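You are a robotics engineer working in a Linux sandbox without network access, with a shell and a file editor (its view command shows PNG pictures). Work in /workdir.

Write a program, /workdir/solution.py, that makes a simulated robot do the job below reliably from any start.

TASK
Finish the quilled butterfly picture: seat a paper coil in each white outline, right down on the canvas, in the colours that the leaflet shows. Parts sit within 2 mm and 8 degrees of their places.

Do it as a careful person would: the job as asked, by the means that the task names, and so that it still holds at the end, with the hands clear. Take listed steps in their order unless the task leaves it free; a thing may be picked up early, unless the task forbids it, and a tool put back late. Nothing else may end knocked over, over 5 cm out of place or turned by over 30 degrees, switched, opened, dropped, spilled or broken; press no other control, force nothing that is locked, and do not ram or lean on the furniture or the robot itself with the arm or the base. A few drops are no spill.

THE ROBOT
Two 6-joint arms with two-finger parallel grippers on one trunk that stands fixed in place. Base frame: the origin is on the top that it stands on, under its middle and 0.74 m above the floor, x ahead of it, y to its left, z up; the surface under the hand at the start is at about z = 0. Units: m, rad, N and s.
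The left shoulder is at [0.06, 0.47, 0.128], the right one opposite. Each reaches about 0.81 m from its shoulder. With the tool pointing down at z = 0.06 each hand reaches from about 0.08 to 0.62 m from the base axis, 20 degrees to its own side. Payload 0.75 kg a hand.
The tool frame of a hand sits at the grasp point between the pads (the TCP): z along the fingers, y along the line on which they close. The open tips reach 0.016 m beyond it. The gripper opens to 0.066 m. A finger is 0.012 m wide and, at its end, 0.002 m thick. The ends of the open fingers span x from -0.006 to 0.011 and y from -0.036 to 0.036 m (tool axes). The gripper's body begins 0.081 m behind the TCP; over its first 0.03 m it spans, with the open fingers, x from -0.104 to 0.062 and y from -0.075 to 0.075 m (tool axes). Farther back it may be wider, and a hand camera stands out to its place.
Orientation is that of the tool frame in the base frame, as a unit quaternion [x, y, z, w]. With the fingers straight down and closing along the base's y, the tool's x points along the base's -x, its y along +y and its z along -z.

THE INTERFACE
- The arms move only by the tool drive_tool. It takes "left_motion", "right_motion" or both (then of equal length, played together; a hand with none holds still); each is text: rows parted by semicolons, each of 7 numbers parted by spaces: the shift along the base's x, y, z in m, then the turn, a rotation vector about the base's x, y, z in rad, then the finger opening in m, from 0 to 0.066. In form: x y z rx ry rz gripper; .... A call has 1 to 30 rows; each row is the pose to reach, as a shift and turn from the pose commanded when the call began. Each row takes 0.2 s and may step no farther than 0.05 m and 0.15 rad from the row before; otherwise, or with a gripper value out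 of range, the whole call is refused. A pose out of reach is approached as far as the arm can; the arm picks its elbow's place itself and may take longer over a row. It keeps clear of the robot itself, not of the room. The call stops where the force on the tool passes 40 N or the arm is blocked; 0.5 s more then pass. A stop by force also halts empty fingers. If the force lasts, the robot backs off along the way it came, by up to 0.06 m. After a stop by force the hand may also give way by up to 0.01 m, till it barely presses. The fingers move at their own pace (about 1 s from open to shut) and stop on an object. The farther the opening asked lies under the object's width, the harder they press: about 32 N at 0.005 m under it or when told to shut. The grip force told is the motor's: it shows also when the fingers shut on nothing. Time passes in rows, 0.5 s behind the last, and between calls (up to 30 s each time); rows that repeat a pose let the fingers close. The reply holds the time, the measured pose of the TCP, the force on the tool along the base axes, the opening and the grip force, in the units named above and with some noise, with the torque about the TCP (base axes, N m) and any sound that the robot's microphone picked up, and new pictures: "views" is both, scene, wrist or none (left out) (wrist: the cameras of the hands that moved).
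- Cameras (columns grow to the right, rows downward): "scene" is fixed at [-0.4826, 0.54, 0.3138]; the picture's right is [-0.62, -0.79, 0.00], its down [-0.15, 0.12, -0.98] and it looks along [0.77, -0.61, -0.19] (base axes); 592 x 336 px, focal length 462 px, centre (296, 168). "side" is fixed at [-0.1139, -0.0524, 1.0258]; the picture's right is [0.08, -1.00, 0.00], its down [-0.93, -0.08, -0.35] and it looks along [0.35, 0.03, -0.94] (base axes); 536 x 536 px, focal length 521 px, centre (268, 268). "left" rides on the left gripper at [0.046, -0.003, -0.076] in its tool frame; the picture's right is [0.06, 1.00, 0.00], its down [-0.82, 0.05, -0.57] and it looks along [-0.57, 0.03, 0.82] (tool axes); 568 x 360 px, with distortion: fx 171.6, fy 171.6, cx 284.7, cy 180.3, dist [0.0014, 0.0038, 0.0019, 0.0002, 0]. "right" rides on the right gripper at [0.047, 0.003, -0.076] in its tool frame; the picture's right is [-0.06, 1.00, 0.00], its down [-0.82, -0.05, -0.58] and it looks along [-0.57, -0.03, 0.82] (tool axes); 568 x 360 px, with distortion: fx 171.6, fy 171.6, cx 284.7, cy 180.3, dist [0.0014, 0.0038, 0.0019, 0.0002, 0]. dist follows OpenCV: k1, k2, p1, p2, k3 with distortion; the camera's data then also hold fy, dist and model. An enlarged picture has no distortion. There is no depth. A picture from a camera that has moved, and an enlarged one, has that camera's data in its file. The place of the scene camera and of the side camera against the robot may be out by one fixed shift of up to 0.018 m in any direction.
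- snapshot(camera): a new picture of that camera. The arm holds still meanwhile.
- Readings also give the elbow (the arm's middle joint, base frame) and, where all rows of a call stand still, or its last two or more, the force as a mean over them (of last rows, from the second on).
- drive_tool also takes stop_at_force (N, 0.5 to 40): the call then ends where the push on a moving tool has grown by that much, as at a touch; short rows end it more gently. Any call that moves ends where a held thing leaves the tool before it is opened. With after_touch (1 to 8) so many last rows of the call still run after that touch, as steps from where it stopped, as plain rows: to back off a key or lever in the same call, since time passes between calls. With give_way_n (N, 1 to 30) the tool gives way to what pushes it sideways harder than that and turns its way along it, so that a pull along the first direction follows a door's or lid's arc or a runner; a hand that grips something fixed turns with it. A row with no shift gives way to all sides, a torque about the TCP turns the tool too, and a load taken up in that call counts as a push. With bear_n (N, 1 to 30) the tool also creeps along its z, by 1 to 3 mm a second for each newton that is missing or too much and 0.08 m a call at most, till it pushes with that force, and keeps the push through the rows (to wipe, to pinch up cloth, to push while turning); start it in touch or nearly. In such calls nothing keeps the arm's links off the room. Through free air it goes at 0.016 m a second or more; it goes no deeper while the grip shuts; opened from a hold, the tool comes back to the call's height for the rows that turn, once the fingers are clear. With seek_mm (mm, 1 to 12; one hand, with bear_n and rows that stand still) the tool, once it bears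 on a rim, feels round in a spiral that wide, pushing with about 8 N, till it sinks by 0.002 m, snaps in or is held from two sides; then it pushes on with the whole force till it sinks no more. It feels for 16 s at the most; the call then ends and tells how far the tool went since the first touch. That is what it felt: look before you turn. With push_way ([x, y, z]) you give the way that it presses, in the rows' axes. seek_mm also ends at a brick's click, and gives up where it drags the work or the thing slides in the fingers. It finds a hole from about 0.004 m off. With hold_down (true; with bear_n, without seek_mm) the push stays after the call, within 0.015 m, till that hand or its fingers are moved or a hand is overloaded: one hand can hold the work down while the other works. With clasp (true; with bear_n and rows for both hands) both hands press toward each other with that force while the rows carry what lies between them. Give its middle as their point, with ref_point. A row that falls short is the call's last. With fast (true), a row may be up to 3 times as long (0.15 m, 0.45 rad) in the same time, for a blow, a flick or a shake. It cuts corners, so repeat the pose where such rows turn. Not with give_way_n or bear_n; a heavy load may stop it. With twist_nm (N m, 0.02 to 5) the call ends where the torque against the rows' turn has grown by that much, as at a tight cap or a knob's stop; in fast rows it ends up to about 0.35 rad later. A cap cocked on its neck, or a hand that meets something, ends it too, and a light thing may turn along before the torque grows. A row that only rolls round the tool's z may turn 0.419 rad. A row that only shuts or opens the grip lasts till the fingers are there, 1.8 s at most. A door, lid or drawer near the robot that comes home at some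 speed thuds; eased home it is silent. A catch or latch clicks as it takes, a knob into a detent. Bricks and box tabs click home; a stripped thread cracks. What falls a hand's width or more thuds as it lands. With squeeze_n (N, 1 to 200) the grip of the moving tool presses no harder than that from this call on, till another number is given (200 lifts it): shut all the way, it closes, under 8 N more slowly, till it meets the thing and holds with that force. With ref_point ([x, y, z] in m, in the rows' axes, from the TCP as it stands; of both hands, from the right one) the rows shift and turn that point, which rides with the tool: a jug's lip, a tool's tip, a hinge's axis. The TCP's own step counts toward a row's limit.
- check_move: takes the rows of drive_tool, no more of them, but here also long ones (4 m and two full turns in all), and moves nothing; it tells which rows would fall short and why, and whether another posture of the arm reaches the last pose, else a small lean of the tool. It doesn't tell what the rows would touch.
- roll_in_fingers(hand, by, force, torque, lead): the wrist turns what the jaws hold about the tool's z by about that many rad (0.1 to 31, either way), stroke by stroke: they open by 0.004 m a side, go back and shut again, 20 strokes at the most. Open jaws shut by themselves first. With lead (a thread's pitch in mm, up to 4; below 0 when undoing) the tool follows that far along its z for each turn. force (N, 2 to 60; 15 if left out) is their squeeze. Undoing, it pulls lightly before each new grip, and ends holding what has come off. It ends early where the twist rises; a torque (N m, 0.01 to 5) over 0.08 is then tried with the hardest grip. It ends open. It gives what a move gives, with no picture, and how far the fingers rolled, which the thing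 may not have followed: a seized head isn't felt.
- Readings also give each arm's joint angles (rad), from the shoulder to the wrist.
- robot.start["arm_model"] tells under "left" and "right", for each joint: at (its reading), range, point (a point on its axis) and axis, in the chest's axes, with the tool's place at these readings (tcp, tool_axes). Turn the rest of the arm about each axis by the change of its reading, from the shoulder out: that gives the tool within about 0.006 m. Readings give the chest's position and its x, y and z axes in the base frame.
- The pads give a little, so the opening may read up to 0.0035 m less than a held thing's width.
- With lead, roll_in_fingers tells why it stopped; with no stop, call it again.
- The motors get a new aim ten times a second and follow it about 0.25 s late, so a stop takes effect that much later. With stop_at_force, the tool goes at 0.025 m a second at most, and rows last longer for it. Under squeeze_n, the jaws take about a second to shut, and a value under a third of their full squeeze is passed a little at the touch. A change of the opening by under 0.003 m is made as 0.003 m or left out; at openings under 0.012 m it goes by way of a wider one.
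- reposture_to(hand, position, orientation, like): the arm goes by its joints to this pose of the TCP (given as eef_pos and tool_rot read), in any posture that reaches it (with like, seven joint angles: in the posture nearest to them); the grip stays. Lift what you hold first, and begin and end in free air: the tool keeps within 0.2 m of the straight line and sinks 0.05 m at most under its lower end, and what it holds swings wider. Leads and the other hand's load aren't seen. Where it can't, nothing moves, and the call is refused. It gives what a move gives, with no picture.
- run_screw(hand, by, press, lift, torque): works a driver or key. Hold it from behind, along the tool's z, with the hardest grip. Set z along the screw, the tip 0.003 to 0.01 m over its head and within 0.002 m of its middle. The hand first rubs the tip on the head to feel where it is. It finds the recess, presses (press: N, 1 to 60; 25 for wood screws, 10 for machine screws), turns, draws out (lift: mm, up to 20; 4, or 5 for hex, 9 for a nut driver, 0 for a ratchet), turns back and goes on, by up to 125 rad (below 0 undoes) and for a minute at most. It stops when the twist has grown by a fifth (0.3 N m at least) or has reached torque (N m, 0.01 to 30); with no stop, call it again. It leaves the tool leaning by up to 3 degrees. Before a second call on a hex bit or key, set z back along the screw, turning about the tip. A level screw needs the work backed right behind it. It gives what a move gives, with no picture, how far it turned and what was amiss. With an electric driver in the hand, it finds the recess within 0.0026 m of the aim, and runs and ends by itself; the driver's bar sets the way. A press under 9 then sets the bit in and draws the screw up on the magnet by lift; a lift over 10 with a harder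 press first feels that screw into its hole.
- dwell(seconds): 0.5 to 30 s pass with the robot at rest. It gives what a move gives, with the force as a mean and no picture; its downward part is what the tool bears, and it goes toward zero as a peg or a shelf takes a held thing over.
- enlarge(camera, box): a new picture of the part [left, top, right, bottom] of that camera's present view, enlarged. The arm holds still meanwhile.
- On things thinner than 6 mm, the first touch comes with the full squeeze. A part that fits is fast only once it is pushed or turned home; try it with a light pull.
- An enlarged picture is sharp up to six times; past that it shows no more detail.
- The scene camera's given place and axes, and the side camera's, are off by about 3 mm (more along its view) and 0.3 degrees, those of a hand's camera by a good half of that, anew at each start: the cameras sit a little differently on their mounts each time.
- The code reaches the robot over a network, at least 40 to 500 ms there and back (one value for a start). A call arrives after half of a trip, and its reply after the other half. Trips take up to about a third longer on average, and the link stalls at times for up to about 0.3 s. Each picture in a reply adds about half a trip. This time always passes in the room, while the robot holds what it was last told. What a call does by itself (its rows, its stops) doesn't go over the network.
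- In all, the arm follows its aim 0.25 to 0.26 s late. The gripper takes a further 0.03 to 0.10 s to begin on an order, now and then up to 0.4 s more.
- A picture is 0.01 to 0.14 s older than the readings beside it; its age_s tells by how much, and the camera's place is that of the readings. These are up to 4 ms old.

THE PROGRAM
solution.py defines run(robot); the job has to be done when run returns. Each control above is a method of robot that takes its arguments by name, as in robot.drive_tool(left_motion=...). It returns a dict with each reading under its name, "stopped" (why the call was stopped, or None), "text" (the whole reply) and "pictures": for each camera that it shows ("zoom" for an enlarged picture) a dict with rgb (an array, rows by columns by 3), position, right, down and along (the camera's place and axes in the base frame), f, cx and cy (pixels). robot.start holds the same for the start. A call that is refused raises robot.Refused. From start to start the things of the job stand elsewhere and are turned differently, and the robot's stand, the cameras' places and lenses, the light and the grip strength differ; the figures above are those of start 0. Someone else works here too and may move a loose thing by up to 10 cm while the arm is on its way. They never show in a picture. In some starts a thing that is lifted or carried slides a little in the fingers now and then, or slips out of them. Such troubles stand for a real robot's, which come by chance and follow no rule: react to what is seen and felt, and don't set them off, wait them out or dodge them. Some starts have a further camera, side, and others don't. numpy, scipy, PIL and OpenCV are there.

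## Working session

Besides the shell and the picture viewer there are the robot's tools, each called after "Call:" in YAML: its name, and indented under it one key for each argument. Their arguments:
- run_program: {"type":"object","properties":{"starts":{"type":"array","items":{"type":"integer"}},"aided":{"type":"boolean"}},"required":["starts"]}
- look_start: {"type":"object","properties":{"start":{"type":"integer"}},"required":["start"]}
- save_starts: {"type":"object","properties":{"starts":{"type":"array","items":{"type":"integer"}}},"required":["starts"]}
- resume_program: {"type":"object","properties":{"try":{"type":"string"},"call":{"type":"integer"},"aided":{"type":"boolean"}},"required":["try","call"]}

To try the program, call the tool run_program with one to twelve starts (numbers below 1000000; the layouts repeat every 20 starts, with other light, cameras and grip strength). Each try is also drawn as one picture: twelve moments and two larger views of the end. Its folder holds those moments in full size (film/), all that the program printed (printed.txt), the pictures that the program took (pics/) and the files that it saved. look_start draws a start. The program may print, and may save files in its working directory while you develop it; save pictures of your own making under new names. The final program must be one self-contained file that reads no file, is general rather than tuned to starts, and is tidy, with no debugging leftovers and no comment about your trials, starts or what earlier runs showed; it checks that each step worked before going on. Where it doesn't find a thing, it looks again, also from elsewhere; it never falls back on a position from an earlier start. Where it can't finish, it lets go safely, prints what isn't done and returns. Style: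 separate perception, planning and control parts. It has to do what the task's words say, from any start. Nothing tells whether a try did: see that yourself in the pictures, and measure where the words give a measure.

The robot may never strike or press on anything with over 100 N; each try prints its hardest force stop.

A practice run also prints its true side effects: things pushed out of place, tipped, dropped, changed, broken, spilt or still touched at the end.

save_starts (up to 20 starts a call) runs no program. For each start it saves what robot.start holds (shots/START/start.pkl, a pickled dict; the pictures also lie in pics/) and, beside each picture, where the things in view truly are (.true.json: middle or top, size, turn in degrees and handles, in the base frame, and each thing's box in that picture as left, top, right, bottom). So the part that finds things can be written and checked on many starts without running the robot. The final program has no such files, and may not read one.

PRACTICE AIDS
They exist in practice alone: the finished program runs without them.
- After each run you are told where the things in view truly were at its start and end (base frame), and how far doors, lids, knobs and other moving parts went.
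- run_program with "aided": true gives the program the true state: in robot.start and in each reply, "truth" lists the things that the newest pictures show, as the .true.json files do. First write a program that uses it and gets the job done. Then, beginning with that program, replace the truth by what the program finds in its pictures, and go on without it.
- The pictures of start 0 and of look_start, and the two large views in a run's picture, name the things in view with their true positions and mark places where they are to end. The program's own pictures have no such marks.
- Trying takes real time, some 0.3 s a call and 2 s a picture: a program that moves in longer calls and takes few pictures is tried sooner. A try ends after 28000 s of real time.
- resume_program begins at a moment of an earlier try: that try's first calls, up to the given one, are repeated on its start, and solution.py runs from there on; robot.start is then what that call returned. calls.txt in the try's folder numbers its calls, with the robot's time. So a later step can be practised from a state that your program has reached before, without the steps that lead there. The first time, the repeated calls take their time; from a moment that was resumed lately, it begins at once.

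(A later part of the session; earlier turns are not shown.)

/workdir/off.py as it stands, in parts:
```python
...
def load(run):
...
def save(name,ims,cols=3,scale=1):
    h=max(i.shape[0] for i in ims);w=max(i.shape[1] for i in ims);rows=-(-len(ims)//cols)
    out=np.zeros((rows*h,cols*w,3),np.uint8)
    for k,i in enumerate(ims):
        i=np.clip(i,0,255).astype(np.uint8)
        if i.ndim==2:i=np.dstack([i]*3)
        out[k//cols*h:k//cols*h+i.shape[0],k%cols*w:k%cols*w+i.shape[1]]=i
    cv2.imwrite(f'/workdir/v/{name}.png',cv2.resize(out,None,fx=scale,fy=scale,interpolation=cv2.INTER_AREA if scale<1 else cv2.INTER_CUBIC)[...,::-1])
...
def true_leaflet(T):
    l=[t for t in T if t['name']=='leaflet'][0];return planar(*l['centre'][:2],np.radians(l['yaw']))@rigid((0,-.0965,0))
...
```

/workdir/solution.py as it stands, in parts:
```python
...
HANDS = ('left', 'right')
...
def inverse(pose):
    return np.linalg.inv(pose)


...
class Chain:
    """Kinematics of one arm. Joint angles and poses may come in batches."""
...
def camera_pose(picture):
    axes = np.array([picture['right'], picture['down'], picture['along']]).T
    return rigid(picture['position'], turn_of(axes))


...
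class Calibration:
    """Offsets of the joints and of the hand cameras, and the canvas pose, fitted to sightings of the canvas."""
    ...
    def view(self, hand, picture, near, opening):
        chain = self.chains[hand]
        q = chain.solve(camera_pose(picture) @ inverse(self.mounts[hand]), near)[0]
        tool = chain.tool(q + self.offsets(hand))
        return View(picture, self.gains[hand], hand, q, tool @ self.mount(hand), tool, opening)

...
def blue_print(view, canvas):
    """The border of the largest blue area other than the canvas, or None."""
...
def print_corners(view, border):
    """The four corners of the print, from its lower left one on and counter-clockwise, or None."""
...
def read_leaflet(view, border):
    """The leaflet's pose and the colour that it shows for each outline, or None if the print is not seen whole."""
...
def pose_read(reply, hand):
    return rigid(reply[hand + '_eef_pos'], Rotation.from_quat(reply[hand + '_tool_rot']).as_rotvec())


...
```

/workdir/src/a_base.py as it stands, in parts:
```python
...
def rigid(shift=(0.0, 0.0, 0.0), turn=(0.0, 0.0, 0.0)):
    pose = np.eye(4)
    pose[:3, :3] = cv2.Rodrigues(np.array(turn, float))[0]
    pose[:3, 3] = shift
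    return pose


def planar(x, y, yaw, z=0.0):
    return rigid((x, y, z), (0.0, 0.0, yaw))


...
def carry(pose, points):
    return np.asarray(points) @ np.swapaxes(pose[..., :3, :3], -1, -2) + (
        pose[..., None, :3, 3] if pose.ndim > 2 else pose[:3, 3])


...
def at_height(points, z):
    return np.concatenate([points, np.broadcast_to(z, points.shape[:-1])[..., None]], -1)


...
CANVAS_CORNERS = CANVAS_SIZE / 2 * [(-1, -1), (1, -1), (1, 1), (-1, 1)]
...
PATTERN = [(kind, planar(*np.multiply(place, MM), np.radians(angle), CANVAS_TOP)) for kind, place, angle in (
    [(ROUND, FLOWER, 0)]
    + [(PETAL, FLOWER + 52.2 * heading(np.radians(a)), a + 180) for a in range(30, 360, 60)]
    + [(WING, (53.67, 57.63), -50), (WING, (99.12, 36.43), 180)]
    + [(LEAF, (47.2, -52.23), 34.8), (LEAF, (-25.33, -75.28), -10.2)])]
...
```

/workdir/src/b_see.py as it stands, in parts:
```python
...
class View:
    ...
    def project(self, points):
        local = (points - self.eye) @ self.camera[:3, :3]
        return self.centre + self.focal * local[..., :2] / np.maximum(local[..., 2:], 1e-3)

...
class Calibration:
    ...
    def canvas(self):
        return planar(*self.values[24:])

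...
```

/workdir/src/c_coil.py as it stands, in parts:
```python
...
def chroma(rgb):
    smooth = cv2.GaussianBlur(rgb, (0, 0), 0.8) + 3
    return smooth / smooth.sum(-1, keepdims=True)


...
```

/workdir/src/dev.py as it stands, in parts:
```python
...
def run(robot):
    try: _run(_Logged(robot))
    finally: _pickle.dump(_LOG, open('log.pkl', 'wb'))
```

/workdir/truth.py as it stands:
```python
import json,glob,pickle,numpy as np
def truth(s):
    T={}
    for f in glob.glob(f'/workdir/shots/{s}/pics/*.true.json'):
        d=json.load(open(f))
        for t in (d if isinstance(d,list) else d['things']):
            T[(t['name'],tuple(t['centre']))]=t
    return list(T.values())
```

Call:
run_program:
  starts: [8,11,12,18]

```text
start 8: the program ran to its end; ended at 77 s after 48 calls; force stops 0; side effects: none; picture: runs/022_start8/film.png
truly, at the start (base frame, m): round coil middle [0.366, 0.119, 0.008], turned 112.0 degrees; petal coil middle [0.541, 0.17, 0.008], turned 34.0 degrees; petal coil middle [0.302, 0.112, 0.008], turned 60.0 degrees; petal coil middle [0.211, -0.257, 0.008], turned -8.0 degrees; petal coil middle [0.294, 0.186, 0.008], turned 133.0 degrees; petal coil middle [0.342, -0.519, 0.008], turned 39.0 degrees; petal coil middle [0.521, 0.064, 0.008], turned -91.0 degrees; leaf coil middle [0.497, -0.195, 0.008], turned 2.0 degrees; leaf coil middle [0.49, -0.303, 0.008], turned 141.0 degrees; wing coil middle [0.393, -0.332, 0.008], turned 114.0 degrees; wing coil middle [0.28, -0.334, 0.008], turned -20.0 degrees; outlined canvas middle [0.33, -0.08, 0.011], turned -90.0 degrees; leaflet middle [0.67, -0.102, 0.133], turned -93.0 degrees
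truly, at the end (base frame, m): round coil middle [0.366, 0.119, 0.008], turned 112.0 degrees; petal coil middle [0.541, 0.17, 0.008], turned 34.0 degrees; petal coil middle [0.302, 0.112, 0.008], turned 60.0 degrees; petal coil middle [0.211, -0.257, 0.008], turned -8.0 degrees; petal coil middle [0.294, 0.186, 0.008], turned 133.0 degrees; petal coil middle [0.342, -0.519, 0.008], turned 39.0 degrees; petal coil middle [0.521, 0.064, 0.008], turned -91.0 degrees; leaf coil middle [0.497, -0.195, 0.008], turned 2.0 degrees; leaf coil middle [0.49, -0.303, 0.008], turned 141.0 degrees; wing coil middle [0.393, -0.332, 0.008], turned 114.0 degrees; wing coil middle [0.28, -0.334, 0.008], turned -20.0 degrees; outlined canvas middle [0.33, -0.08, 0.011], turned -90.0 degrees
calls 47 canvas [327.29 -84.42 -90.31   0.66] leaflet [ 671.3  -110.29    0.     -0.     -0.    -94.13] ['yellow', 'pink', 'purple', 'purple', 'pink', 'pink', 'purple', 'orange', 'orange', 'green', 'green']
lacking 0
petal pink [542.29 164.43   7.63] 31 3.5
round yellow [364.78 112.21   7.63] 180 2.0
petal pink [293.66 180.22   7.63] 132 1.5
petal purple [300.74 106.84   7.63] 62 2.9
wing orange [ 387.04 -335.73    8.16] 114 1.9
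petal purple [518.66  59.4    8.16] -91 3.9
leaf green [ 490.57 -200.61    8.16] -177 2.7
leaf green [ 485.43 -308.78    8.16] -40 2.6
wing orange [ 274.63 -336.3     8.16] -20 2.5
petal pink [ 335.74 -523.88    8.16] 39 1.9
petal purple [ 206.   -259.86    8.16] -8 2.0

start 11: the program ran to its end; ended at 92 s after 57 calls; force stops 0; side effects: none; picture: runs/022_start11/film.png
truly, at the start (base frame, m): round coil middle [0.088, 0.223, 0.008], turned 60.0 degrees; petal coil middle [0.312, 0.272, 0.008], turned 178.0 degrees; petal coil middle [0.231, 0.281, 0.008], turned -147.0 degrees; petal coil middle [-0.018, -0.164, 0.008], turned 13.0 degrees; petal coil middle [0.028, 0.195, 0.008], turned -92.0 degrees; petal coil middle [0.125, -0.292, 0.008], turned -19.0 degrees; petal coil middle [0.296, 0.215, 0.008], turned 70.0 degrees; leaf coil middle [0.357, -0.158, 0.008], turned 173.0 degrees; leaf coil middle [0.293, -0.249, 0.008], turned 155.0 degrees; wing coil middle [0.178, -0.211, 0.008], turned 4.0 degrees; wing coil middle [0.227, -0.439, 0.008], turned 123.0 degrees; leaflet middle [0.506, -0.089, 0.133], turned -92.0 degrees; outlined canvas middle [0.18, -0.03, 0.011], turned -90.0 degrees; dye tub middle [0.61, 0.27, 0.027], turned -105.0 degrees; ribbon reel middle [0.6, -0.39, 0.011], turned -90.0 degrees
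truly, at the end (base frame, m): round coil middle [0.088, 0.223, 0.008], turned 60.0 degrees; petal coil middle [0.312, 0.272, 0.008], turned 178.0 degrees; petal coil middle [0.231, 0.281, 0.008], turned -147.0 degrees; petal coil middle [-0.018, -0.164, 0.008], turned 13.0 degrees; petal coil middle [0.028, 0.195, 0.008], turned -92.0 degrees; petal coil middle [0.125, -0.292, 0.008], turned -19.0 degrees; petal coil middle [0.296, 0.215, 0.008], turned 70.0 degrees; leaf coil middle [0.357, -0.158, 0.008], turned 173.0 degrees; leaf coil middle [0.293, -0.249, 0.008], turned 155.0 degrees; wing coil middle [0.178, -0.211, 0.008], turned 4.0 degrees; wing coil middle [0.227, -0.439, 0.008], turned 123.0 degrees; varnish tub middle [0.58, -0.49, 0.04], turned -90.0 degrees; quilling class sign middle [0.58, 0.42, 0.036], turned -74.0 degrees; ribbon reel middle [0.525, -0.59, 0.011], turned -90.0 degrees; dye tub middle [0.535, 0.605, 0.027], turned -60.0 degrees; dye tub middle [0.575, 0.55, 0.027], turned -100.0 degrees
calls 56 canvas [181.76 -29.78 -90.39   0.39] leaflet [ 514.65 -104.99    0.     -0.     -0.    -92.03] ['yellow', 'pink', 'purple', 'purple', 'pink', 'pink', 'purple', 'orange', 'orange', 'green', 'green']
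lacking 0
leaf green [ 358.9  -163.81    7.35] -6 2.1
leaf green [ 295.1  -254.25    7.35] -24 2.5
wing orange [ 225.65 -442.21    7.35] 122 1.5
petal pink [ 125.33 -292.83    7.35] -19 1.6
wing orange [ 179.74 -211.38    7.35] 3 1.9
petal purple [ -15.28 -162.13    7.35] 12 2.7
petal pink [316.99 272.57   7.89] 178 1.9
petal purple [234.91 282.58   7.89] -147 2.3
petal purple [299.37 217.2    7.89] 72 3.3
round yellow [ 91.51 224.81   7.89] 180 2.9
petal pink [ 30.51 196.45   7.89] -93 1.8

start 12: the program crashed; ended at 49 s after 31 calls; force stops 0; side effects: none; picture: runs/022_start12/film.png
truly, at the start (base frame, m): round coil middle [0.285, 0.228, 0.008], turned 153.0 degrees; petal coil middle [0.359, 0.287, 0.008], turned 142.0 degrees; petal coil middle [0.308, 0.361, 0.008], turned -84.0 degrees; petal coil middle [0.059, -0.073, 0.008], turned 124.0 degrees; petal coil middle [0.246, 0.284, 0.008], turned 33.0 degrees; petal coil middle [0.194, -0.355, 0.008], turned -41.0 degrees; petal coil middle [0.344, 0.203, 0.008], turned -92.0 degrees; leaf coil middle [0.351, -0.283, 0.008], turned -7.0 degrees; leaf coil middle [0.406, -0.368, 0.008], turned -172.0 degrees; wing coil middle [0.232, -0.254, 0.008], turned 74.0 degrees; wing coil middle [0.175, -0.222, 0.008], turned -17.0 degrees; outlined canvas middle [0.28, 0.02, 0.011], turned -90.0 degrees; leaflet middle [0.565, 0.051, 0.133], turned -83.0 degrees
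truly, at the end (base frame, m): round coil middle [0.285, 0.228, 0.008], turned 153.0 degrees; petal coil middle [0.359, 0.287, 0.008], turned 142.0 degrees; petal coil middle [0.308, 0.361, 0.008], turned -84.0 degrees; petal coil middle [0.059, -0.073, 0.008], turned 124.0 degrees; petal coil middle [0.246, 0.284, 0.008], turned 33.0 degrees; petal coil middle [0.194, -0.355, 0.008], turned -41.0 degrees; petal coil middle [0.344, 0.203, 0.008], turned -92.0 degrees; leaf coil middle [0.351, -0.283, 0.008], turned -7.0 degrees; leaf coil middle [0.406, -0.368, 0.008], turned -172.0 degrees; wing coil middle [0.232, -0.254, 0.008], turned 74.0 degrees; wing coil middle [0.175, -0.222, 0.008], turned -17.0 degrees; outlined canvas middle [0.28, 0.02, 0.011], turned -90.0 degrees; quilling class sign middle [0.68, 0.47, 0.036], turned -74.0 degrees
Traceback (most recent call last):
  File "solution.py", line 1445, in run
    try: _run(_Logged(robot))
         ~~~~^^^^^^^^^^^^^^^^
  File "solution.py", line 1413, in run
    b=Bench(robot);b.prepare();sc=b.scene
                   ~~~~~~~~~^^
  File "solution.py", line 1390, in prepare
    view = self.find_leaflet()
  File "solution.py", line 1364, in find_leaflet
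    raise Unfinished('the leaflet could not be read')
<run_path>.Unfinished: the leaflet could not be read

start 18: the program ran to its end; ended at 106 s after 57 calls; force stops 0; side effects: none; picture: runs/022_start18/film.png
truly, at the start (base frame, m): round coil middle [0.42, 0.268, 0.008], turned -118.0 degrees; petal coil middle [0.578, 0.295, 0.008], turned -54.0 degrees; petal coil middle [0.429, 0.33, 0.008], turned 31.0 degrees; petal coil middle [0.138, -0.024, 0.008], turned -111.0 degrees; petal coil middle [0.262, 0.277, 0.008], turned -170.0 degrees; petal coil middle [0.155, -0.304, 0.008], turned -139.0 degrees; petal coil middle [0.465, 0.203, 0.008], turned -100.0 degrees; leaf coil middle [0.426, -0.132, 0.008], turned -102.0 degrees; leaf coil middle [0.523, -0.28, 0.008], turned -139.0 degrees; wing coil middle [0.252, -0.122, 0.008], turned -146.0 degrees; wing coil middle [0.326, -0.236, 0.008], turned -22.0 degrees; outlined canvas middle [0.33, 0.07, 0.011], turned -90.0 degrees; leaflet middle [0.639, 0.025, 0.133], turned -77.0 degrees
truly, at the end (base frame, m): round coil middle [0.42, 0.268, 0.008], turned -118.0 degrees; petal coil middle [0.578, 0.295, 0.008], turned -54.0 degrees; petal coil middle [0.429, 0.33, 0.008], turned 31.0 degrees; petal coil middle [0.138, -0.024, 0.008], turned -111.0 degrees; petal coil middle [0.262, 0.277, 0.008], turned -170.0 degrees; petal coil middle [0.155, -0.304, 0.008], turned -139.0 degrees; petal coil middle [0.465, 0.203, 0.008], turned -100.0 degrees; leaf coil middle [0.426, -0.132, 0.008], turned -102.0 degrees; leaf coil middle [0.523, -0.28, 0.008], turned -139.0 degrees; wing coil middle [0.252, -0.122, 0.008], turned -146.0 degrees; wing coil middle [0.326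, -0.236, 0.008], turned -22.0 degrees; outlined canvas middle [0.33, 0.07, 0.011], turned -90.0 degrees; ribbon reel middle [0.675, -0.49, 0.011], turned -90.0 degrees
calls 56 canvas [332.34  69.97 -90.2    0.14] leaflet [646.57  15.74   0.     0.     0.   -76.96] ['yellow', 'pink', 'purple', 'purple', 'pink', 'pink', 'purple', 'orange', 'orange', 'green', 'green']
lacking 0
leaf green [ 427.65 -132.25    7.54] -101 1.9
leaf green [ 523.74 -279.65    7.54] -139 2.1
wing orange [ 253.51 -121.48    7.54] -145 3.7
wing orange [ 326.93 -235.64    7.54] -22 1.9
petal purple [140.15 -26.17   7.64] -111 1.8
petal pink [ 155.97 -303.22    7.54] -139 1.4
petal purple [432.96 329.39   7.64] 30 4.4
petal purple [468.6  202.61   7.64] -100 2.5
petal pink [581.27 294.26   7.64] -51 2.7
round yellow [423.58 267.86   7.64] -180 5.5
petal pink [266.77 276.4    7.64] -171 2.5
```

```bash
cd /workdir && cat >> off.py <<'E'
def looks(run):
    """views as the program saw them, by call number"""
    L=pickle.load(open(f'/workdir/runs/{run}/log.pkl','rb'));st=L[0]['r']
    cal=Calibration({h:Chain(st,h) for h in HANDS},{h:inverse(pose_read(st,h))@camera_pose(st['pictures'][h]) for h in HANDS})
    out={};n=0
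    for e in L[1:]:
        if 'kw' in e:
            n+=1
            if e['tag']=='enlarge': pic=e['r']['pictures']['zoom']
        if e['tag']=='look':
            cal.values,cal.gains=e['values'],e['gains'];v=cal.view(e['h'],pic,e['q'],e['gap']);v.canvas=cal.canvas;v.width=e['width'];v.point=e['point'];out[n]=v
    cal.sightings={'left':[1]}
    return L,cal,out
E
cat > t5.py <<'E'
from off import *
ims=[]
for run in('022_start12','022_start8','022_start11','022_start18'):
  L,cal,V=looks(run)
  for n,v in V.items():
    if v.width!=.9: continue
    im=np.clip(v.rgb,0,255).astype(np.uint8);b=blue_print(v,v.canvas)
    if b is not None: cv2.polylines(im,[b],True,(255,0,0));print(run,n,v.eye,print_corners(v,b) is not None,read_leaflet(v,b) is not None)
    ims.append(im)
save('m',ims,4,.65)
E
python3 t5.py; wc -l solution.py src/[a-f]*.py
```

```text
022_start12 6 [0.268 0.238 0.446] False False
022_start12 8 [0.234 0.317 0.444] True False
022_start12 10 [0.186 0.337 0.447] True False
022_start12 13 [ 0.268 -0.136  0.447] False False
022_start12 15 [ 0.272 -0.142  0.448] False False
022_start12 17 [ 0.236 -0.119  0.448] False False
022_start12 20 [0.229 0.261 0.487] False False
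022_start12 22 [0.18  0.339 0.484] True False
022_start12 24 [0.146 0.354 0.484] True False
022_start12 27 [ 0.229 -0.162  0.486] True False
022_start12 29 [ 0.256 -0.165  0.486] False False
022_start12 31 [ 0.24  -0.196  0.485] False False
022_start8 6 [0.307 0.127 0.448] True True
022_start11 6 [0.228 0.265 0.444] True False
022_start11 8 [0.184 0.19  0.5  ] True False
022_start11 10 [0.189 0.165 0.499] True False
022_start11 13 [ 0.167 -0.19   0.445] True False
022_start11 15 [ 0.177 -0.206  0.499] True True
022_start18 6 [0.32  0.297 0.446] False False
022_start18 8 [0.269 0.313 0.446] True False
022_start18 10 [0.245 0.322 0.446] True False
022_start18 13 [ 0.28  -0.102  0.388] True False
022_start18 15 [ 0.25  -0.119  0.446] True True
  1446 solution.py
   319 src/a_base.py
   261 src/b_see.py
    57 src/c1_leaflet.py
   102 src/c2_scene.py
   143 src/c_coil.py
   273 src/d_plan.py
    29 src/dev.py
   113 src/e_arm.py
   143 src/f_job.py
  2886 total
```

View /workdir/v/m.png

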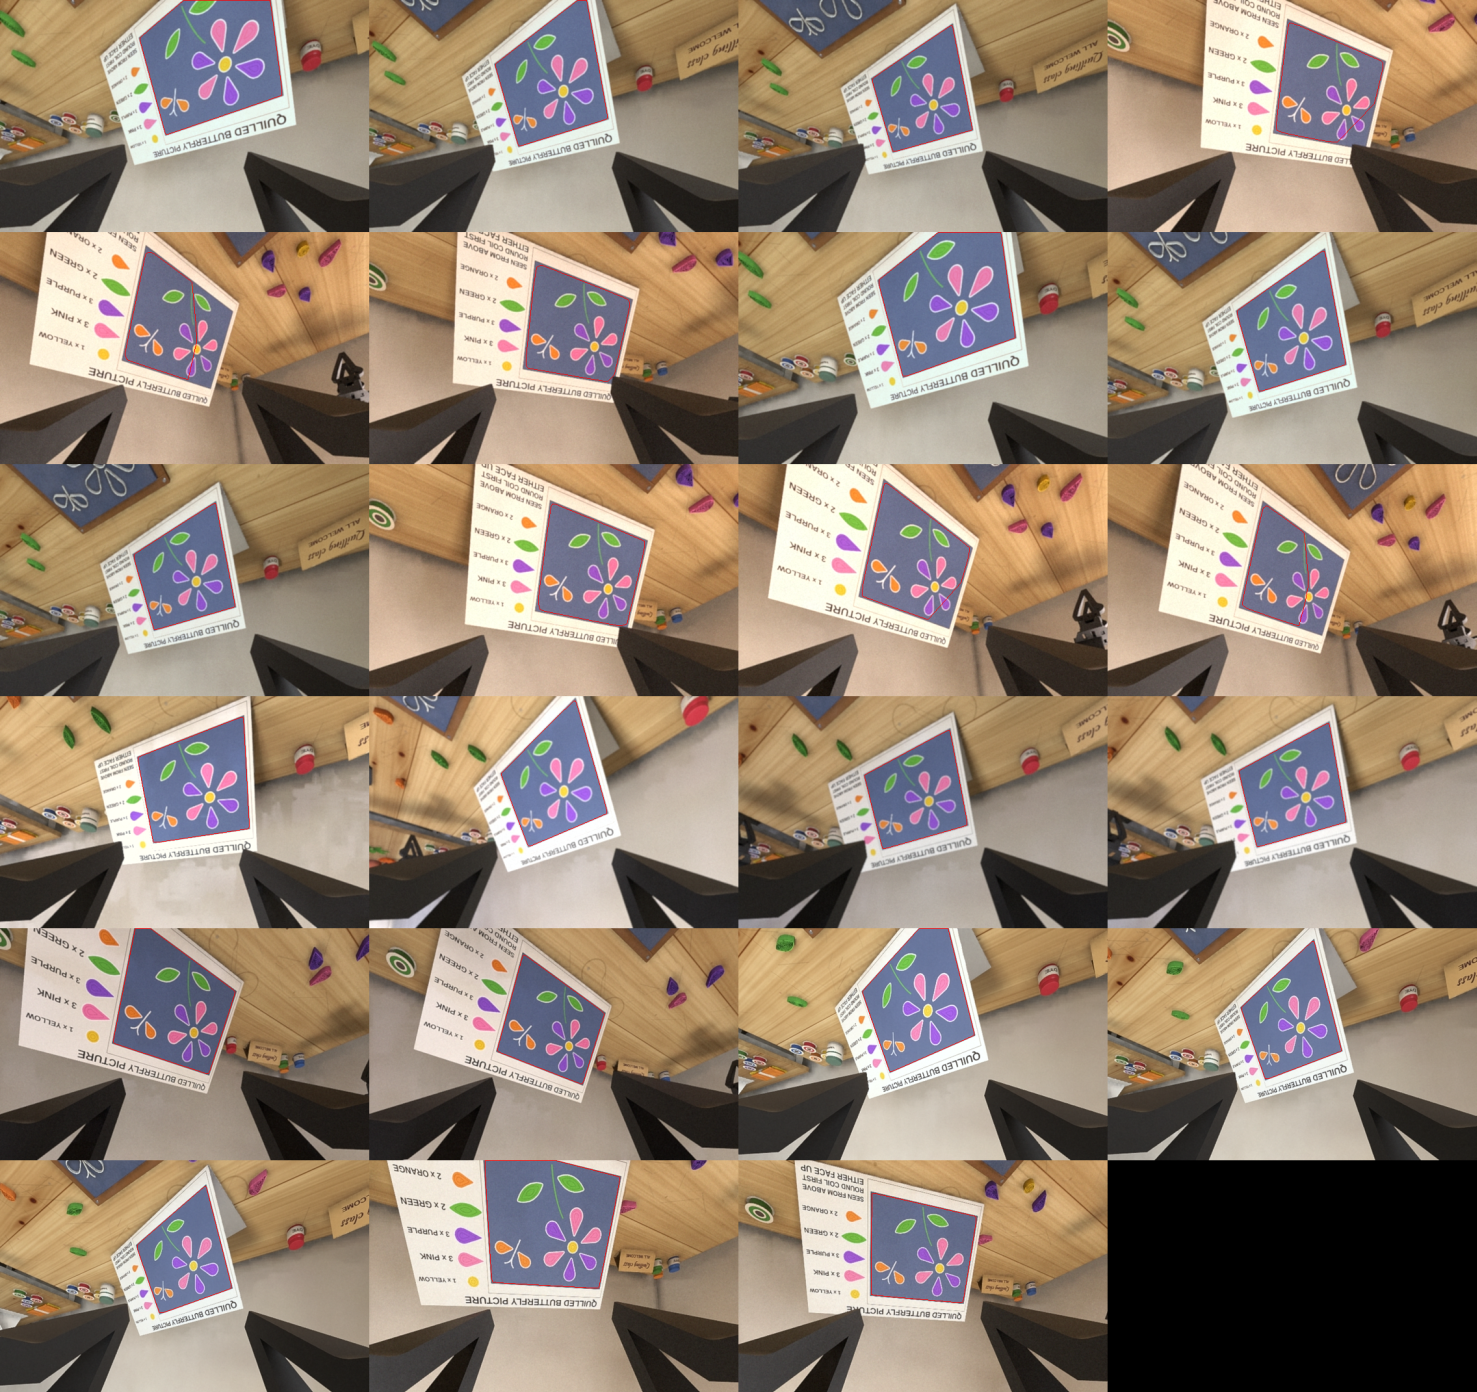

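```bash
cd /workdir && cat > t5.py <<'E'
from off import *
ims=[];D=[]
from truth import truth
for run in('022_start12','022_start8','022_start11','022_start18'):
  L,cal,V=looks(run);s=int(run[9:])
  for n,v in V.items():
    if v.width!=.9: continue
    v=cal.view(v.hand,v.picture,v.q,v.opening)
    b=blue_print(v,cal.canvas);c=print_corners(v,b)
    if c is None or b[:,1].min()<2: continue
    H=cv2.getPerspectiveTransform(np.float32((CANVAS_CORNERS*(1,-1)+(.13,.11))*1500),c)
    im=cv2.warpPerspective(v.rgb,H,(390,330),flags=cv2.INTER_LINEAR|cv2.WARP_INVERSE_MAP);ch=chroma(im);im=np.clip(im,0,255).astype(np.uint8);cols=[]
    for k,P in PATTERN:
        pts=np.int32((carry(P,at_height(k.body.points,0.))[:,:2]*(1,-1)+(.13,.11))*1500);cv2.polylines(im,[pts],True,(0,0,0));o=np.int32((P[:2,3]*(1,-1)+(.13,.11))*1500);cols.append(np.median(ch[o[1]-5:o[1]+6,o[0]-5:o[0]+6].reshape(-1,3),0))
    print(run,n,v.hand,*[cols[i] for i in(0,1,2,7,9)])
    ims.append(im)
    if run!='022_start12':
        T=truth(s);t=[t for t in T if t['name']=='outlined canvas'][0]['centre'];D.append((v,c,cal.canvas@inverse(planar(t[0],t[1],-np.pi/2))@true_leaflet(T)))
save('m',ims[::2],4,.95)
def res(x): return np.concatenate([(v.project(carry(P@rigid(x[:3],(x[3],0,0)),at_height(CANVAS_CORNERS*x[4:],0.)))-c).ravel() for v,c,P in D])
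r=least_squares(res,[-.07,.06,.12,1.1,1.,1.],loss='soft_l1');print(len(D),r.x.round(4).tolist(),r.fun.round())
E
python3 t5.py
```

```text
022_start12 10 left [0.478 0.405 0.117] [0.439 0.238 0.324] [0.332 0.2   0.469] [0.538 0.324 0.137] [0.297 0.507 0.197]
022_start12 22 left [0.47  0.411 0.119] [0.426 0.244 0.331] [0.331 0.199 0.47 ] [0.53  0.331 0.138] [0.299 0.505 0.195]
022_start12 24 left [0.479 0.404 0.117] [0.438 0.238 0.324] [0.332 0.2   0.469] [0.538 0.324 0.138] [0.298 0.504 0.198]
022_start12 27 right [0.501 0.397 0.101] [0.461 0.236 0.304] [0.364 0.198 0.438] [0.554 0.318 0.129] [0.324 0.495 0.18 ]
022_start8 6 left [0.478 0.4   0.122] [0.442 0.237 0.322] [0.334 0.199 0.467] [0.534 0.323 0.143] [0.3   0.501 0.198]
022_start11 6 left [0.461 0.407 0.132] [0.416 0.247 0.337] [0.332 0.2   0.469] [0.511 0.33  0.159] [0.298 0.492 0.21 ]
022_start11 8 left [0.476 0.401 0.123] [0.434 0.239 0.327] [0.332 0.199 0.47 ] [0.526 0.322 0.15 ] [0.298 0.499 0.203]
022_start11 10 left [0.474 0.399 0.126] [0.433 0.239 0.327] [0.332 0.2   0.469] [0.528 0.322 0.149] [0.296 0.499 0.206]
022_start11 15 right [0.496 0.4   0.104] [0.452 0.228 0.32 ] [0.33  0.195 0.474] [0.563 0.318 0.119] [0.294 0.507 0.199]
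022_start18 8 left [0.453 0.4   0.147] [0.422 0.249 0.329] [0.334 0.204 0.462] [0.513 0.328 0.159] [0.3   0.502 0.198]
022_start18 10 left [0.451 0.4   0.149] [0.423 0.249 0.328] [0.335 0.202 0.463] [0.516 0.327 0.157] [0.3   0.502 0.197]
022_start18 15 right [0.457 0.402 0.14 ] [0.421 0.249 0.33 ] [0.332 0.203 0.465] [0.516 0.33  0.154] [0.301 0.504 0.196]
8 [-0.0639, 0.0751, 0.1196, 1.058, 1.0876, 1.0943] [ 1. -0.  2. -0.  1.  0.  1. -1. -2. -1.  0.  1. -0.  1. -0. -1. -1. -0. -0.  1. -0.  1. -0. -1. -2. -1. -0.  0. -0.  1. -1. -1.  0.  0. -1.  1.  0.  1.  0.  2. -0. -0.  0.  0.  1.  1. -0. -1.  0.
 -0. -0.  0.  0.  1.  0. -1. -2. -0. -1.  1.  0.  1. -1. -0.]
```

View /workdir/v/m.png

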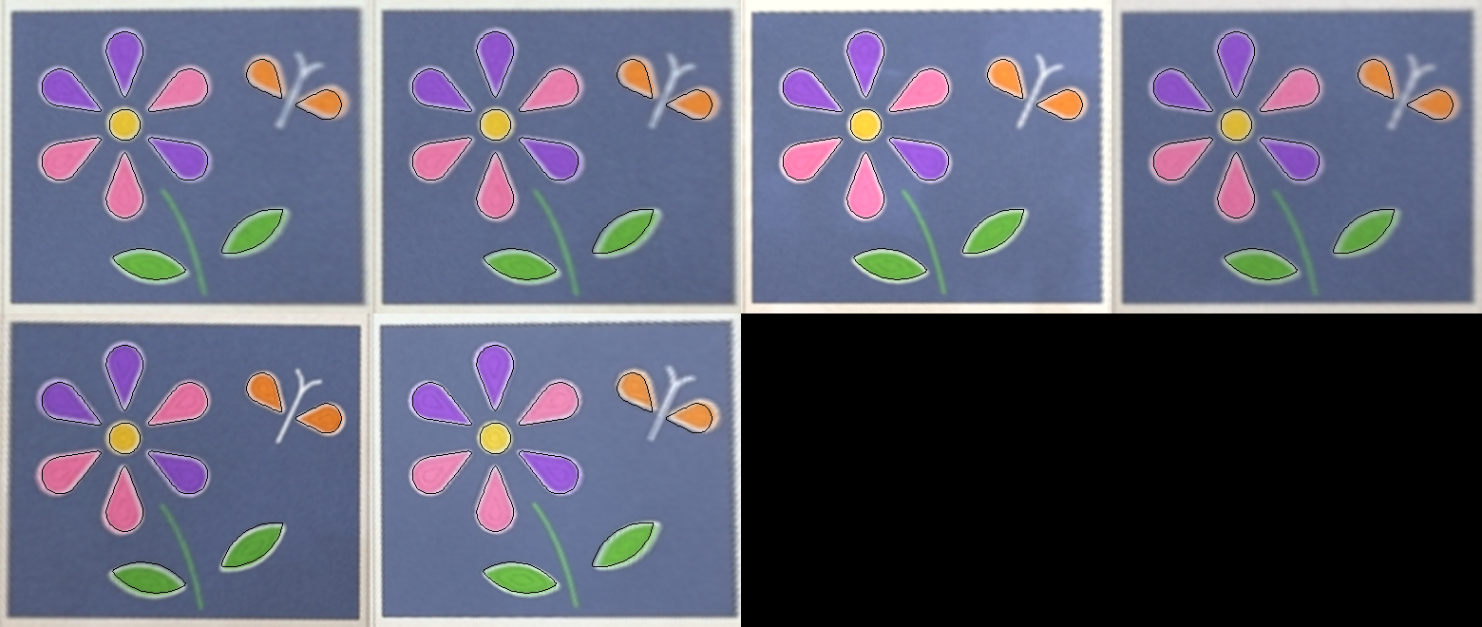

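```bash
cd /workdir && ls && ls src && wc -l src/*.py && cat build.sh && cat src/a_base.py
```

```text
V.pkl
__pycache__
an1.py
an2.py
an3.py
an4.py
an5.py
an7.py
ba.py
ba.txt
ba2.py
build.sh
cal1.py
exp_head.py
g.npy
hy.py
kin.py
lg.py
lj.py
mont.py
off.py
pics
plot.py
ranges.py
reach.py
rect.py
runs
sheet.py
shots
showlog.py
solution.py
src
start0
t1.py
t2.py
t3.py
t4.py
t5.py
t6.py
t7.py
t_cal.py
t_coil.py
t_col.py
t_plan.py
t_reach.py
truth.py
v
vis0.py
a_base.py
b_see.py
c1_leaflet.py
c2_scene.py
c_coil.py
d_plan.py
dev.py
e_arm.py
f_job.py
x1.py
x10.py
x2.py
x3.py
x4.py
x5.py
x6.py
x7.py
x8.py
x9.py
  319 src/a_base.py
  261 src/b_see.py
   57 src/c1_leaflet.py
  102 src/c2_scene.py
  143 src/c_coil.py
  273 src/d_plan.py
   29 src/dev.py
  113 src/e_arm.py
  143 src/f_job.py
   86 src/x1.py
    6 src/x10.py
   23 src/x2.py
  107 src/x3.py
   35 src/x4.py
   24 src/x5.py
   33 src/x6.py
   14 src/x7.py
   37 src/x8.py
   25 src/x9.py
 1830 total
#!/bin/sh
cd /workdir; cat src/a_base.py src/b_see.py src/c_coil.py src/c1_leaflet.py src/c2_scene.py src/d_plan.py src/e_arm.py src/f_job.py "$@" > solution.py; python3 -m py_compile solution.py
"""Seats the paper coils of a quilled butterfly picture in their outlines.

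The hand cameras find the canvas, whose raised outlines also serve as the target on which both arms are
calibrated. The leaflet gives the colours. Each coil is taken by its upper half, measured in the fingers,
lined up over its outline and lowered into it; a last look at every outline checks the work.

Lengths are in metres and angles in radians. A pose is a 4 x 4 matrix.
"""
from dataclasses import dataclass, field

import cv2
import numpy as np
from scipy.ndimage import map_coordinates
from scipy.optimize import least_squares, linear_sum_assignment
from scipy.spatial import ConvexHull
from scipy.spatial.transform import Rotation

MM = 0.001
HANDS = ('left', 'right')


# ======================================================================================================
# Geometry
# ======================================================================================================

def rigid(shift=(0.0, 0.0, 0.0), turn=(0.0, 0.0, 0.0)):
    pose = np.eye(4)
    pose[:3, :3] = cv2.Rodrigues(np.array(turn, float))[0]
    pose[:3, 3] = shift
    return pose


def planar(x, y, yaw, z=0.0):
    return rigid((x, y, z), (0.0, 0.0, yaw))


def raised(pose, height):
    return rigid((0.0, 0.0, height)) @ pose


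def nudged(pose, step, pivot):
    """The pose turned by step[3:] about the pivot and shifted by step[:3]."""
    return rigid(pivot + step[:3], step[3:]) @ rigid(-pivot) @ pose


def inverse(pose):
    return np.linalg.inv(pose)


def carry(pose, points):
    return np.asarray(points) @ np.swapaxes(pose[..., :3, :3], -1, -2) + (
        pose[..., None, :3, 3] if pose.ndim > 2 else pose[:3, 3])


def turn_of(pose):
    turns = pose[..., :3, :3]
    return Rotation.from_matrix(turns.reshape(-1, 3, 3)).as_rotvec().reshape(turns.shape[:-1])


def offset(pose, goal):
    """The shift and the turn, in the base axes, that lead from pose to goal."""
    turn = goal[..., :3, :3] @ np.swapaxes(pose[..., :3, :3], -1, -2)
    return np.concatenate([goal[..., :3, 3] - pose[..., :3, 3], turn_of(turn)], -1)


def yaw_of(pose):
    return np.arctan2(pose[1, 0], pose[0, 0])


def levelled(pose, z):
    return planar(*pose[:2, 3], yaw_of(pose), z)


def tilt_of(pose):
    return np.arccos(np.clip(pose[2, 2], -1.0, 1.0))


def wrap(angle):
    return (angle + np.pi) % (2 * np.pi) - np.pi


def norm(vectors):
    return np.linalg.norm(vectors, axis=-1)


def unit(vectors):
    return vectors / np.maximum(norm(vectors), 1e-12)[..., None]


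def heading(angle):
    return np.stack([np.cos(angle), np.sin(angle)], -1)


def at_height(points, z):
    return np.concatenate([points, np.broadcast_to(z, points.shape[:-1])[..., None]], -1)


def box_corners(xs, ys, zs):
    return np.array([(x, y, z) for x in xs for y in ys for z in zs], float)


@dataclass
class Prism:
    """An upright body: points of its contour, their outward normals, and the heights of foot and top."""
    points: np.ndarray
    normals: np.ndarray
    foot: float
    top: float

    def corners(self):
        return np.vstack([at_height(self.points, self.foot), at_height(self.points, self.top)])

    def facing(self, eye):
        return ((eye[:2] - self.points) * self.normals).sum(1) > 0

    def silhouette(self, eye):
        """The edge that bounds the body as seen from above, its foot in front and its top behind, with normals."""
        return at_height(self.points, np.where(self.facing(eye), self.foot, self.top)), at_height(self.normals, 0.0)


class Wall(Prism):
    """A thin wall. Its sides may be as dark as the ground, so only the far edge of its top is trusted."""

    def silhouette(self, eye):
        behind = ~self.facing(eye)
        return at_height(self.points[behind], self.top), at_height(self.normals[behind], 0.0)


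def round_contour(radius):
    normals = heading(np.linspace(0, 2 * np.pi, 48, endpoint=False))
    return radius * normals, normals


def drop_contour(radius, length, tip):
    """A teardrop whose round end lies about the origin and whose tip points along x."""
    flank = np.arccos((radius - tip) / length)
    back = heading(np.linspace(flank, 2 * np.pi - flank, 24))
    front = heading(np.linspace(-flank, flank, 5))
    arc, point = radius * back, tip * front + (length, 0.0)
    points = [arc, np.linspace(arc[-1], point[0], 14)[1:-1], point, np.linspace(point[-1], arc[0], 14)[1:-1]]
    return np.vstack(points), np.vstack([back, np.tile(back[-1], (12, 1)), front, np.tile(back[0], (12, 1))])


def lens_contour(half_width, half_length, tip):
    """A leaf shape about the origin with its tips along x."""
    bulge = half_width - tip
    radius = (half_length ** 2 + bulge ** 2) / (2 * bulge)
    span = np.arcsin(half_length / radius)
    side = heading(np.pi / 2 + np.linspace(-span, span, 26)[1:-1])
    end = heading(np.linspace(np.pi / 2 + span, 3 * np.pi / 2 - span, 5))
    points = np.vstack([(radius + tip) * side - (0.0, radius - bulge), tip * end - (half_length, 0.0)])
    normals = np.vstack([side, end])
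    return np.vstack([points, -points]), np.vstack([normals, -normals])


# ======================================================================================================
# The kit: shapes of the coils and the pattern of the outlines
# ======================================================================================================

COIL_HEIGHT = 15 * MM
CANVAS_SIZE = np.array([0.24, 0.20])
CANVAS_CORNERS = CANVAS_SIZE / 2 * [(-1, -1), (1, -1), (1, 1), (-1, 1)]
CANVAS_TOP = 16.8 * MM
WALL_TOP = 22 * MM
WALL_THICKNESS = 1.06 * MM
FRAME_WIDTH = 17 * MM
FRAME_TOP = 12 * MM


@dataclass(eq=False)
class Kind:
    """A shape of coil. Its origin is the middle of its foot where it is widest."""
    name: str
    contour: object
    coil_sizes: tuple
    wall_sizes: tuple
    symmetry: int

    def __post_init__(self):
        self.body = Prism(*self.contour(*np.multiply(self.coil_sizes, MM)), 0.0, COIL_HEIGHT)
        self.wall = self.contour(*np.multiply(self.wall_sizes, MM))
        self.width = 2 * self.coil_sizes[0] * MM
        self.centre = (self.body.points[:, 0].min() + self.body.points[:, 0].max()) / 2


ROUND = Kind('round', round_contour, (10.92,), (12.21,), 0)
PETAL = Kind('petal', drop_contour, (12.95, 31.05, 1.6), (14.31, 31.24, 2.93), 1)
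WING = Kind('wing', drop_contour, (10.42, 19.75, 1.65), (11.77, 19.98, 2.94), 1)
LEAF = Kind('leaf', lens_contour, (10.31, 24.6, 1.25), (11.69, 24.78, 2.52), 2)
KINDS = (ROUND, PETAL, WING, LEAF)

# Kind, place (mm to the right of and above the middle of the canvas) and direction (degrees) of each outline.
FLOWER = np.array([-42.4, 22.4])
PATTERN = [(kind, planar(*np.multiply(place, MM), np.radians(angle), CANVAS_TOP)) for kind, place, angle in (
    [(ROUND, FLOWER, 0)]
    + [(PETAL, FLOWER + 52.2 * heading(np.radians(a)), a + 180) for a in range(30, 360, 60)]
    + [(WING, (53.67, 57.63), -50), (WING, (99.12, 36.43), 180)]
    + [(LEAF, (47.2, -52.23), 34.8), (LEAF, (-25.33, -75.28), -10.2)])]


def wall_faces():
    """Both faces of all outline walls, in the frame of the canvas."""
    points = np.vstack([carry(pose, at_height(kind.wall[0], 0.0))[:, :2] for kind, pose in PATTERN])
    normals = np.vstack([kind.wall[1] @ pose[:2, :2].T for kind, pose in PATTERN])
    normals = np.vstack([normals, -normals])
    return Wall(np.vstack([points, points]) + normals * WALL_THICKNESS / 2, normals, CANVAS_TOP, WALL_TOP)


WALLS = wall_faces()
# The stem and the butterfly's body: raised lines that hold no coil.
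TRIMMINGS = MM * np.vstack([np.linspace((-8, -30), (12, -90), 12), np.linspace((66, 20), (86, 72), 10)])

# The leaflet leans on its stand. Its origin is the middle of its foot, with x to its right and y away.
LEAFLET_CORNERS = np.array([(x, y, z) for x in (-0.21, 0.21) for y, z in ((0, 0), (0.193, 0), (0.135, 0.265), (0.193, 0.265))])
PRINT_POSE = rigid((-0.07, 0.06, 0.12), (1.1, 0.0, 0.0))
PRINT_SCALE = 1.0


# ======================================================================================================
# The robot's build
# ======================================================================================================

FULL_OPENING = 0.066
TIP_LENGTH = 0.016


def finger_corners(side, opening):
    """Corners of the hull of one finger, in the tool frame."""
    tip = box_corners((-0.005, 0.008), (0.0005, 0.003), (TIP_LENGTH,))
    root = box_corners((-0.024, 0.029), (0.0005, 0.036), (-0.058,))
    return (np.vstack([tip, root]) + (0.0, opening / 2, 0.0)) * (1, side, 1)


class Chain:
    """Kinematics of one arm. Joint angles and poses may come in batches."""

    def __init__(self, start, hand):
        model = start['arm_model'][hand]
        chest = np.array(start['chest position'])
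        self.used = np.flatnonzero(norm(np.array(model['axis'])) > 0.5)
        self.count = len(model['axis'])
        self.zero = np.array(model['at'])[self.used]
        self.limits = np.array(model['range'])[self.used]
        self.axes = unit(np.array(model['axis'])[self.used])
        self.points = np.array(model['point'])[self.used] + chest
        self.shoulder = self.points[1]
        self.home = rigid(model['tcp'] + chest, turn_of(np.array(model['tool_axes']).T))
        self.screws = np.zeros((len(self.used), 4, 4))
        for screw, axis, point in zip(self.screws, self.axes, self.points):
            screw[:3, :3] = np.cross(np.eye(3), axis)
            screw[:3, 3] = np.cross(point, axis)

    def frames(self, q):
        """The tool's pose, a point on each joint's axis and the directions of those axes."""
        angles = (np.asarray(q) - self.zero)[..., None, None]
        moves = np.eye(4) + np.sin(angles) * self.screws + (1 - np.cos(angles)) * (self.screws @ self.screws)
        link, points, axes = np.eye(4), [], []
        for j in range(len(self.zero)):
            link = link @ moves[..., j, :, :]
            points.append(link[..., :3, :3] @ self.points[j] + link[..., :3, 3])
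            axes.append(link[..., :3, :3] @ self.axes[j])
        return link @ self.home, np.stack(points, -2), np.stack(axes, -2)

    def tool(self, q):
        return self.frames(q)[0]

    def jacobian(self, q):
        tool, points, axes = self.frames(q)
        columns = np.concatenate([np.cross(axes, tool[..., None, :3, 3] - points), axes], -1)
        return np.swapaxes(columns, -1, -2)

    def guess(self, pose):
        """A posture with the elbow up and the hand turned about as in the pose."""
        def bearing(tool):
            wrist = tool[..., :3, 3] - 0.2 * tool[..., :3, 2] - self.shoulder
            return np.arctan2(wrist[..., 1], wrist[..., 0])

        def yaw(tool):
            return np.arctan2(-tool[..., 0, 1], tool[..., 1, 1])

        swing = wrap(bearing(pose) - bearing(self.home))
        q = np.tile(self.zero, pose.shape[:-2] + (1,))
        q[..., 0] += swing * np.sign(self.axes[0, 2])
        q[..., 5] += (yaw(pose) - yaw(self.home) - swing) * np.sign(self.axes[5, 2])
        return q

    def solve(self, pose, near=None):
        """Joint angles for the pose, and whether they reach it."""
        q = self.guess(pose) if near is None else np.array(np.broadcast_to(near, pose.shape[:-2] + (6,)))
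        for _ in range(25):
            error = offset(self.tool(q), pose)
            if np.abs(error).max() < 1e-6:
                break
            jacobian = self.jacobian(q)
            transposed = np.swapaxes(jacobian, -1, -2)
            step = np.linalg.solve(transposed @ jacobian + 1e-5 * np.eye(6), transposed @ error[..., None])[..., 0]
            q = q + step / np.maximum(1.0, 2.5 * np.abs(step).max(-1, keepdims=True))
        if near is None:
            q = wrap(q)
        return q, np.abs(error).max(-1) < 1e-4

    def gravity(self, q):
        """The torque with which the arm's weight turns each joint, roughly."""
        tool, points, axes = self.frames(q)
        shoulder, elbow, wrist = points[..., 1, :], points[..., 2, :], points[..., 4, :]
        masses = ((1, 0.8, (shoulder + elbow) / 2), (1, 0.3, elbow), (2, 0.6, (elbow + wrist) / 2),
                  (5, 0.9, 0.55 * wrist + 0.45 * tool[..., :3, 3]))
        torque = 0.0
        for last, mass, centre in masses:
            moment = np.cross(centre[..., None, :] - points, (0.0, 0.0, -9.8 * mass))
            torque = torque + (moment * axes).sum(-1) * (np.arange(6) <= last)
        return torque


def hand_pose(point, yaw, lean=0.0):
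    """The tool at a point, fingers down and then leant about the line on which they close.

    The hand camera looks toward the yaw, and a positive lean swings the fingertips that way too."""
    return planar(*point[:2], yaw, point[2]) @ rigid(turn=(0.0, np.pi - lean, 0.0))
```

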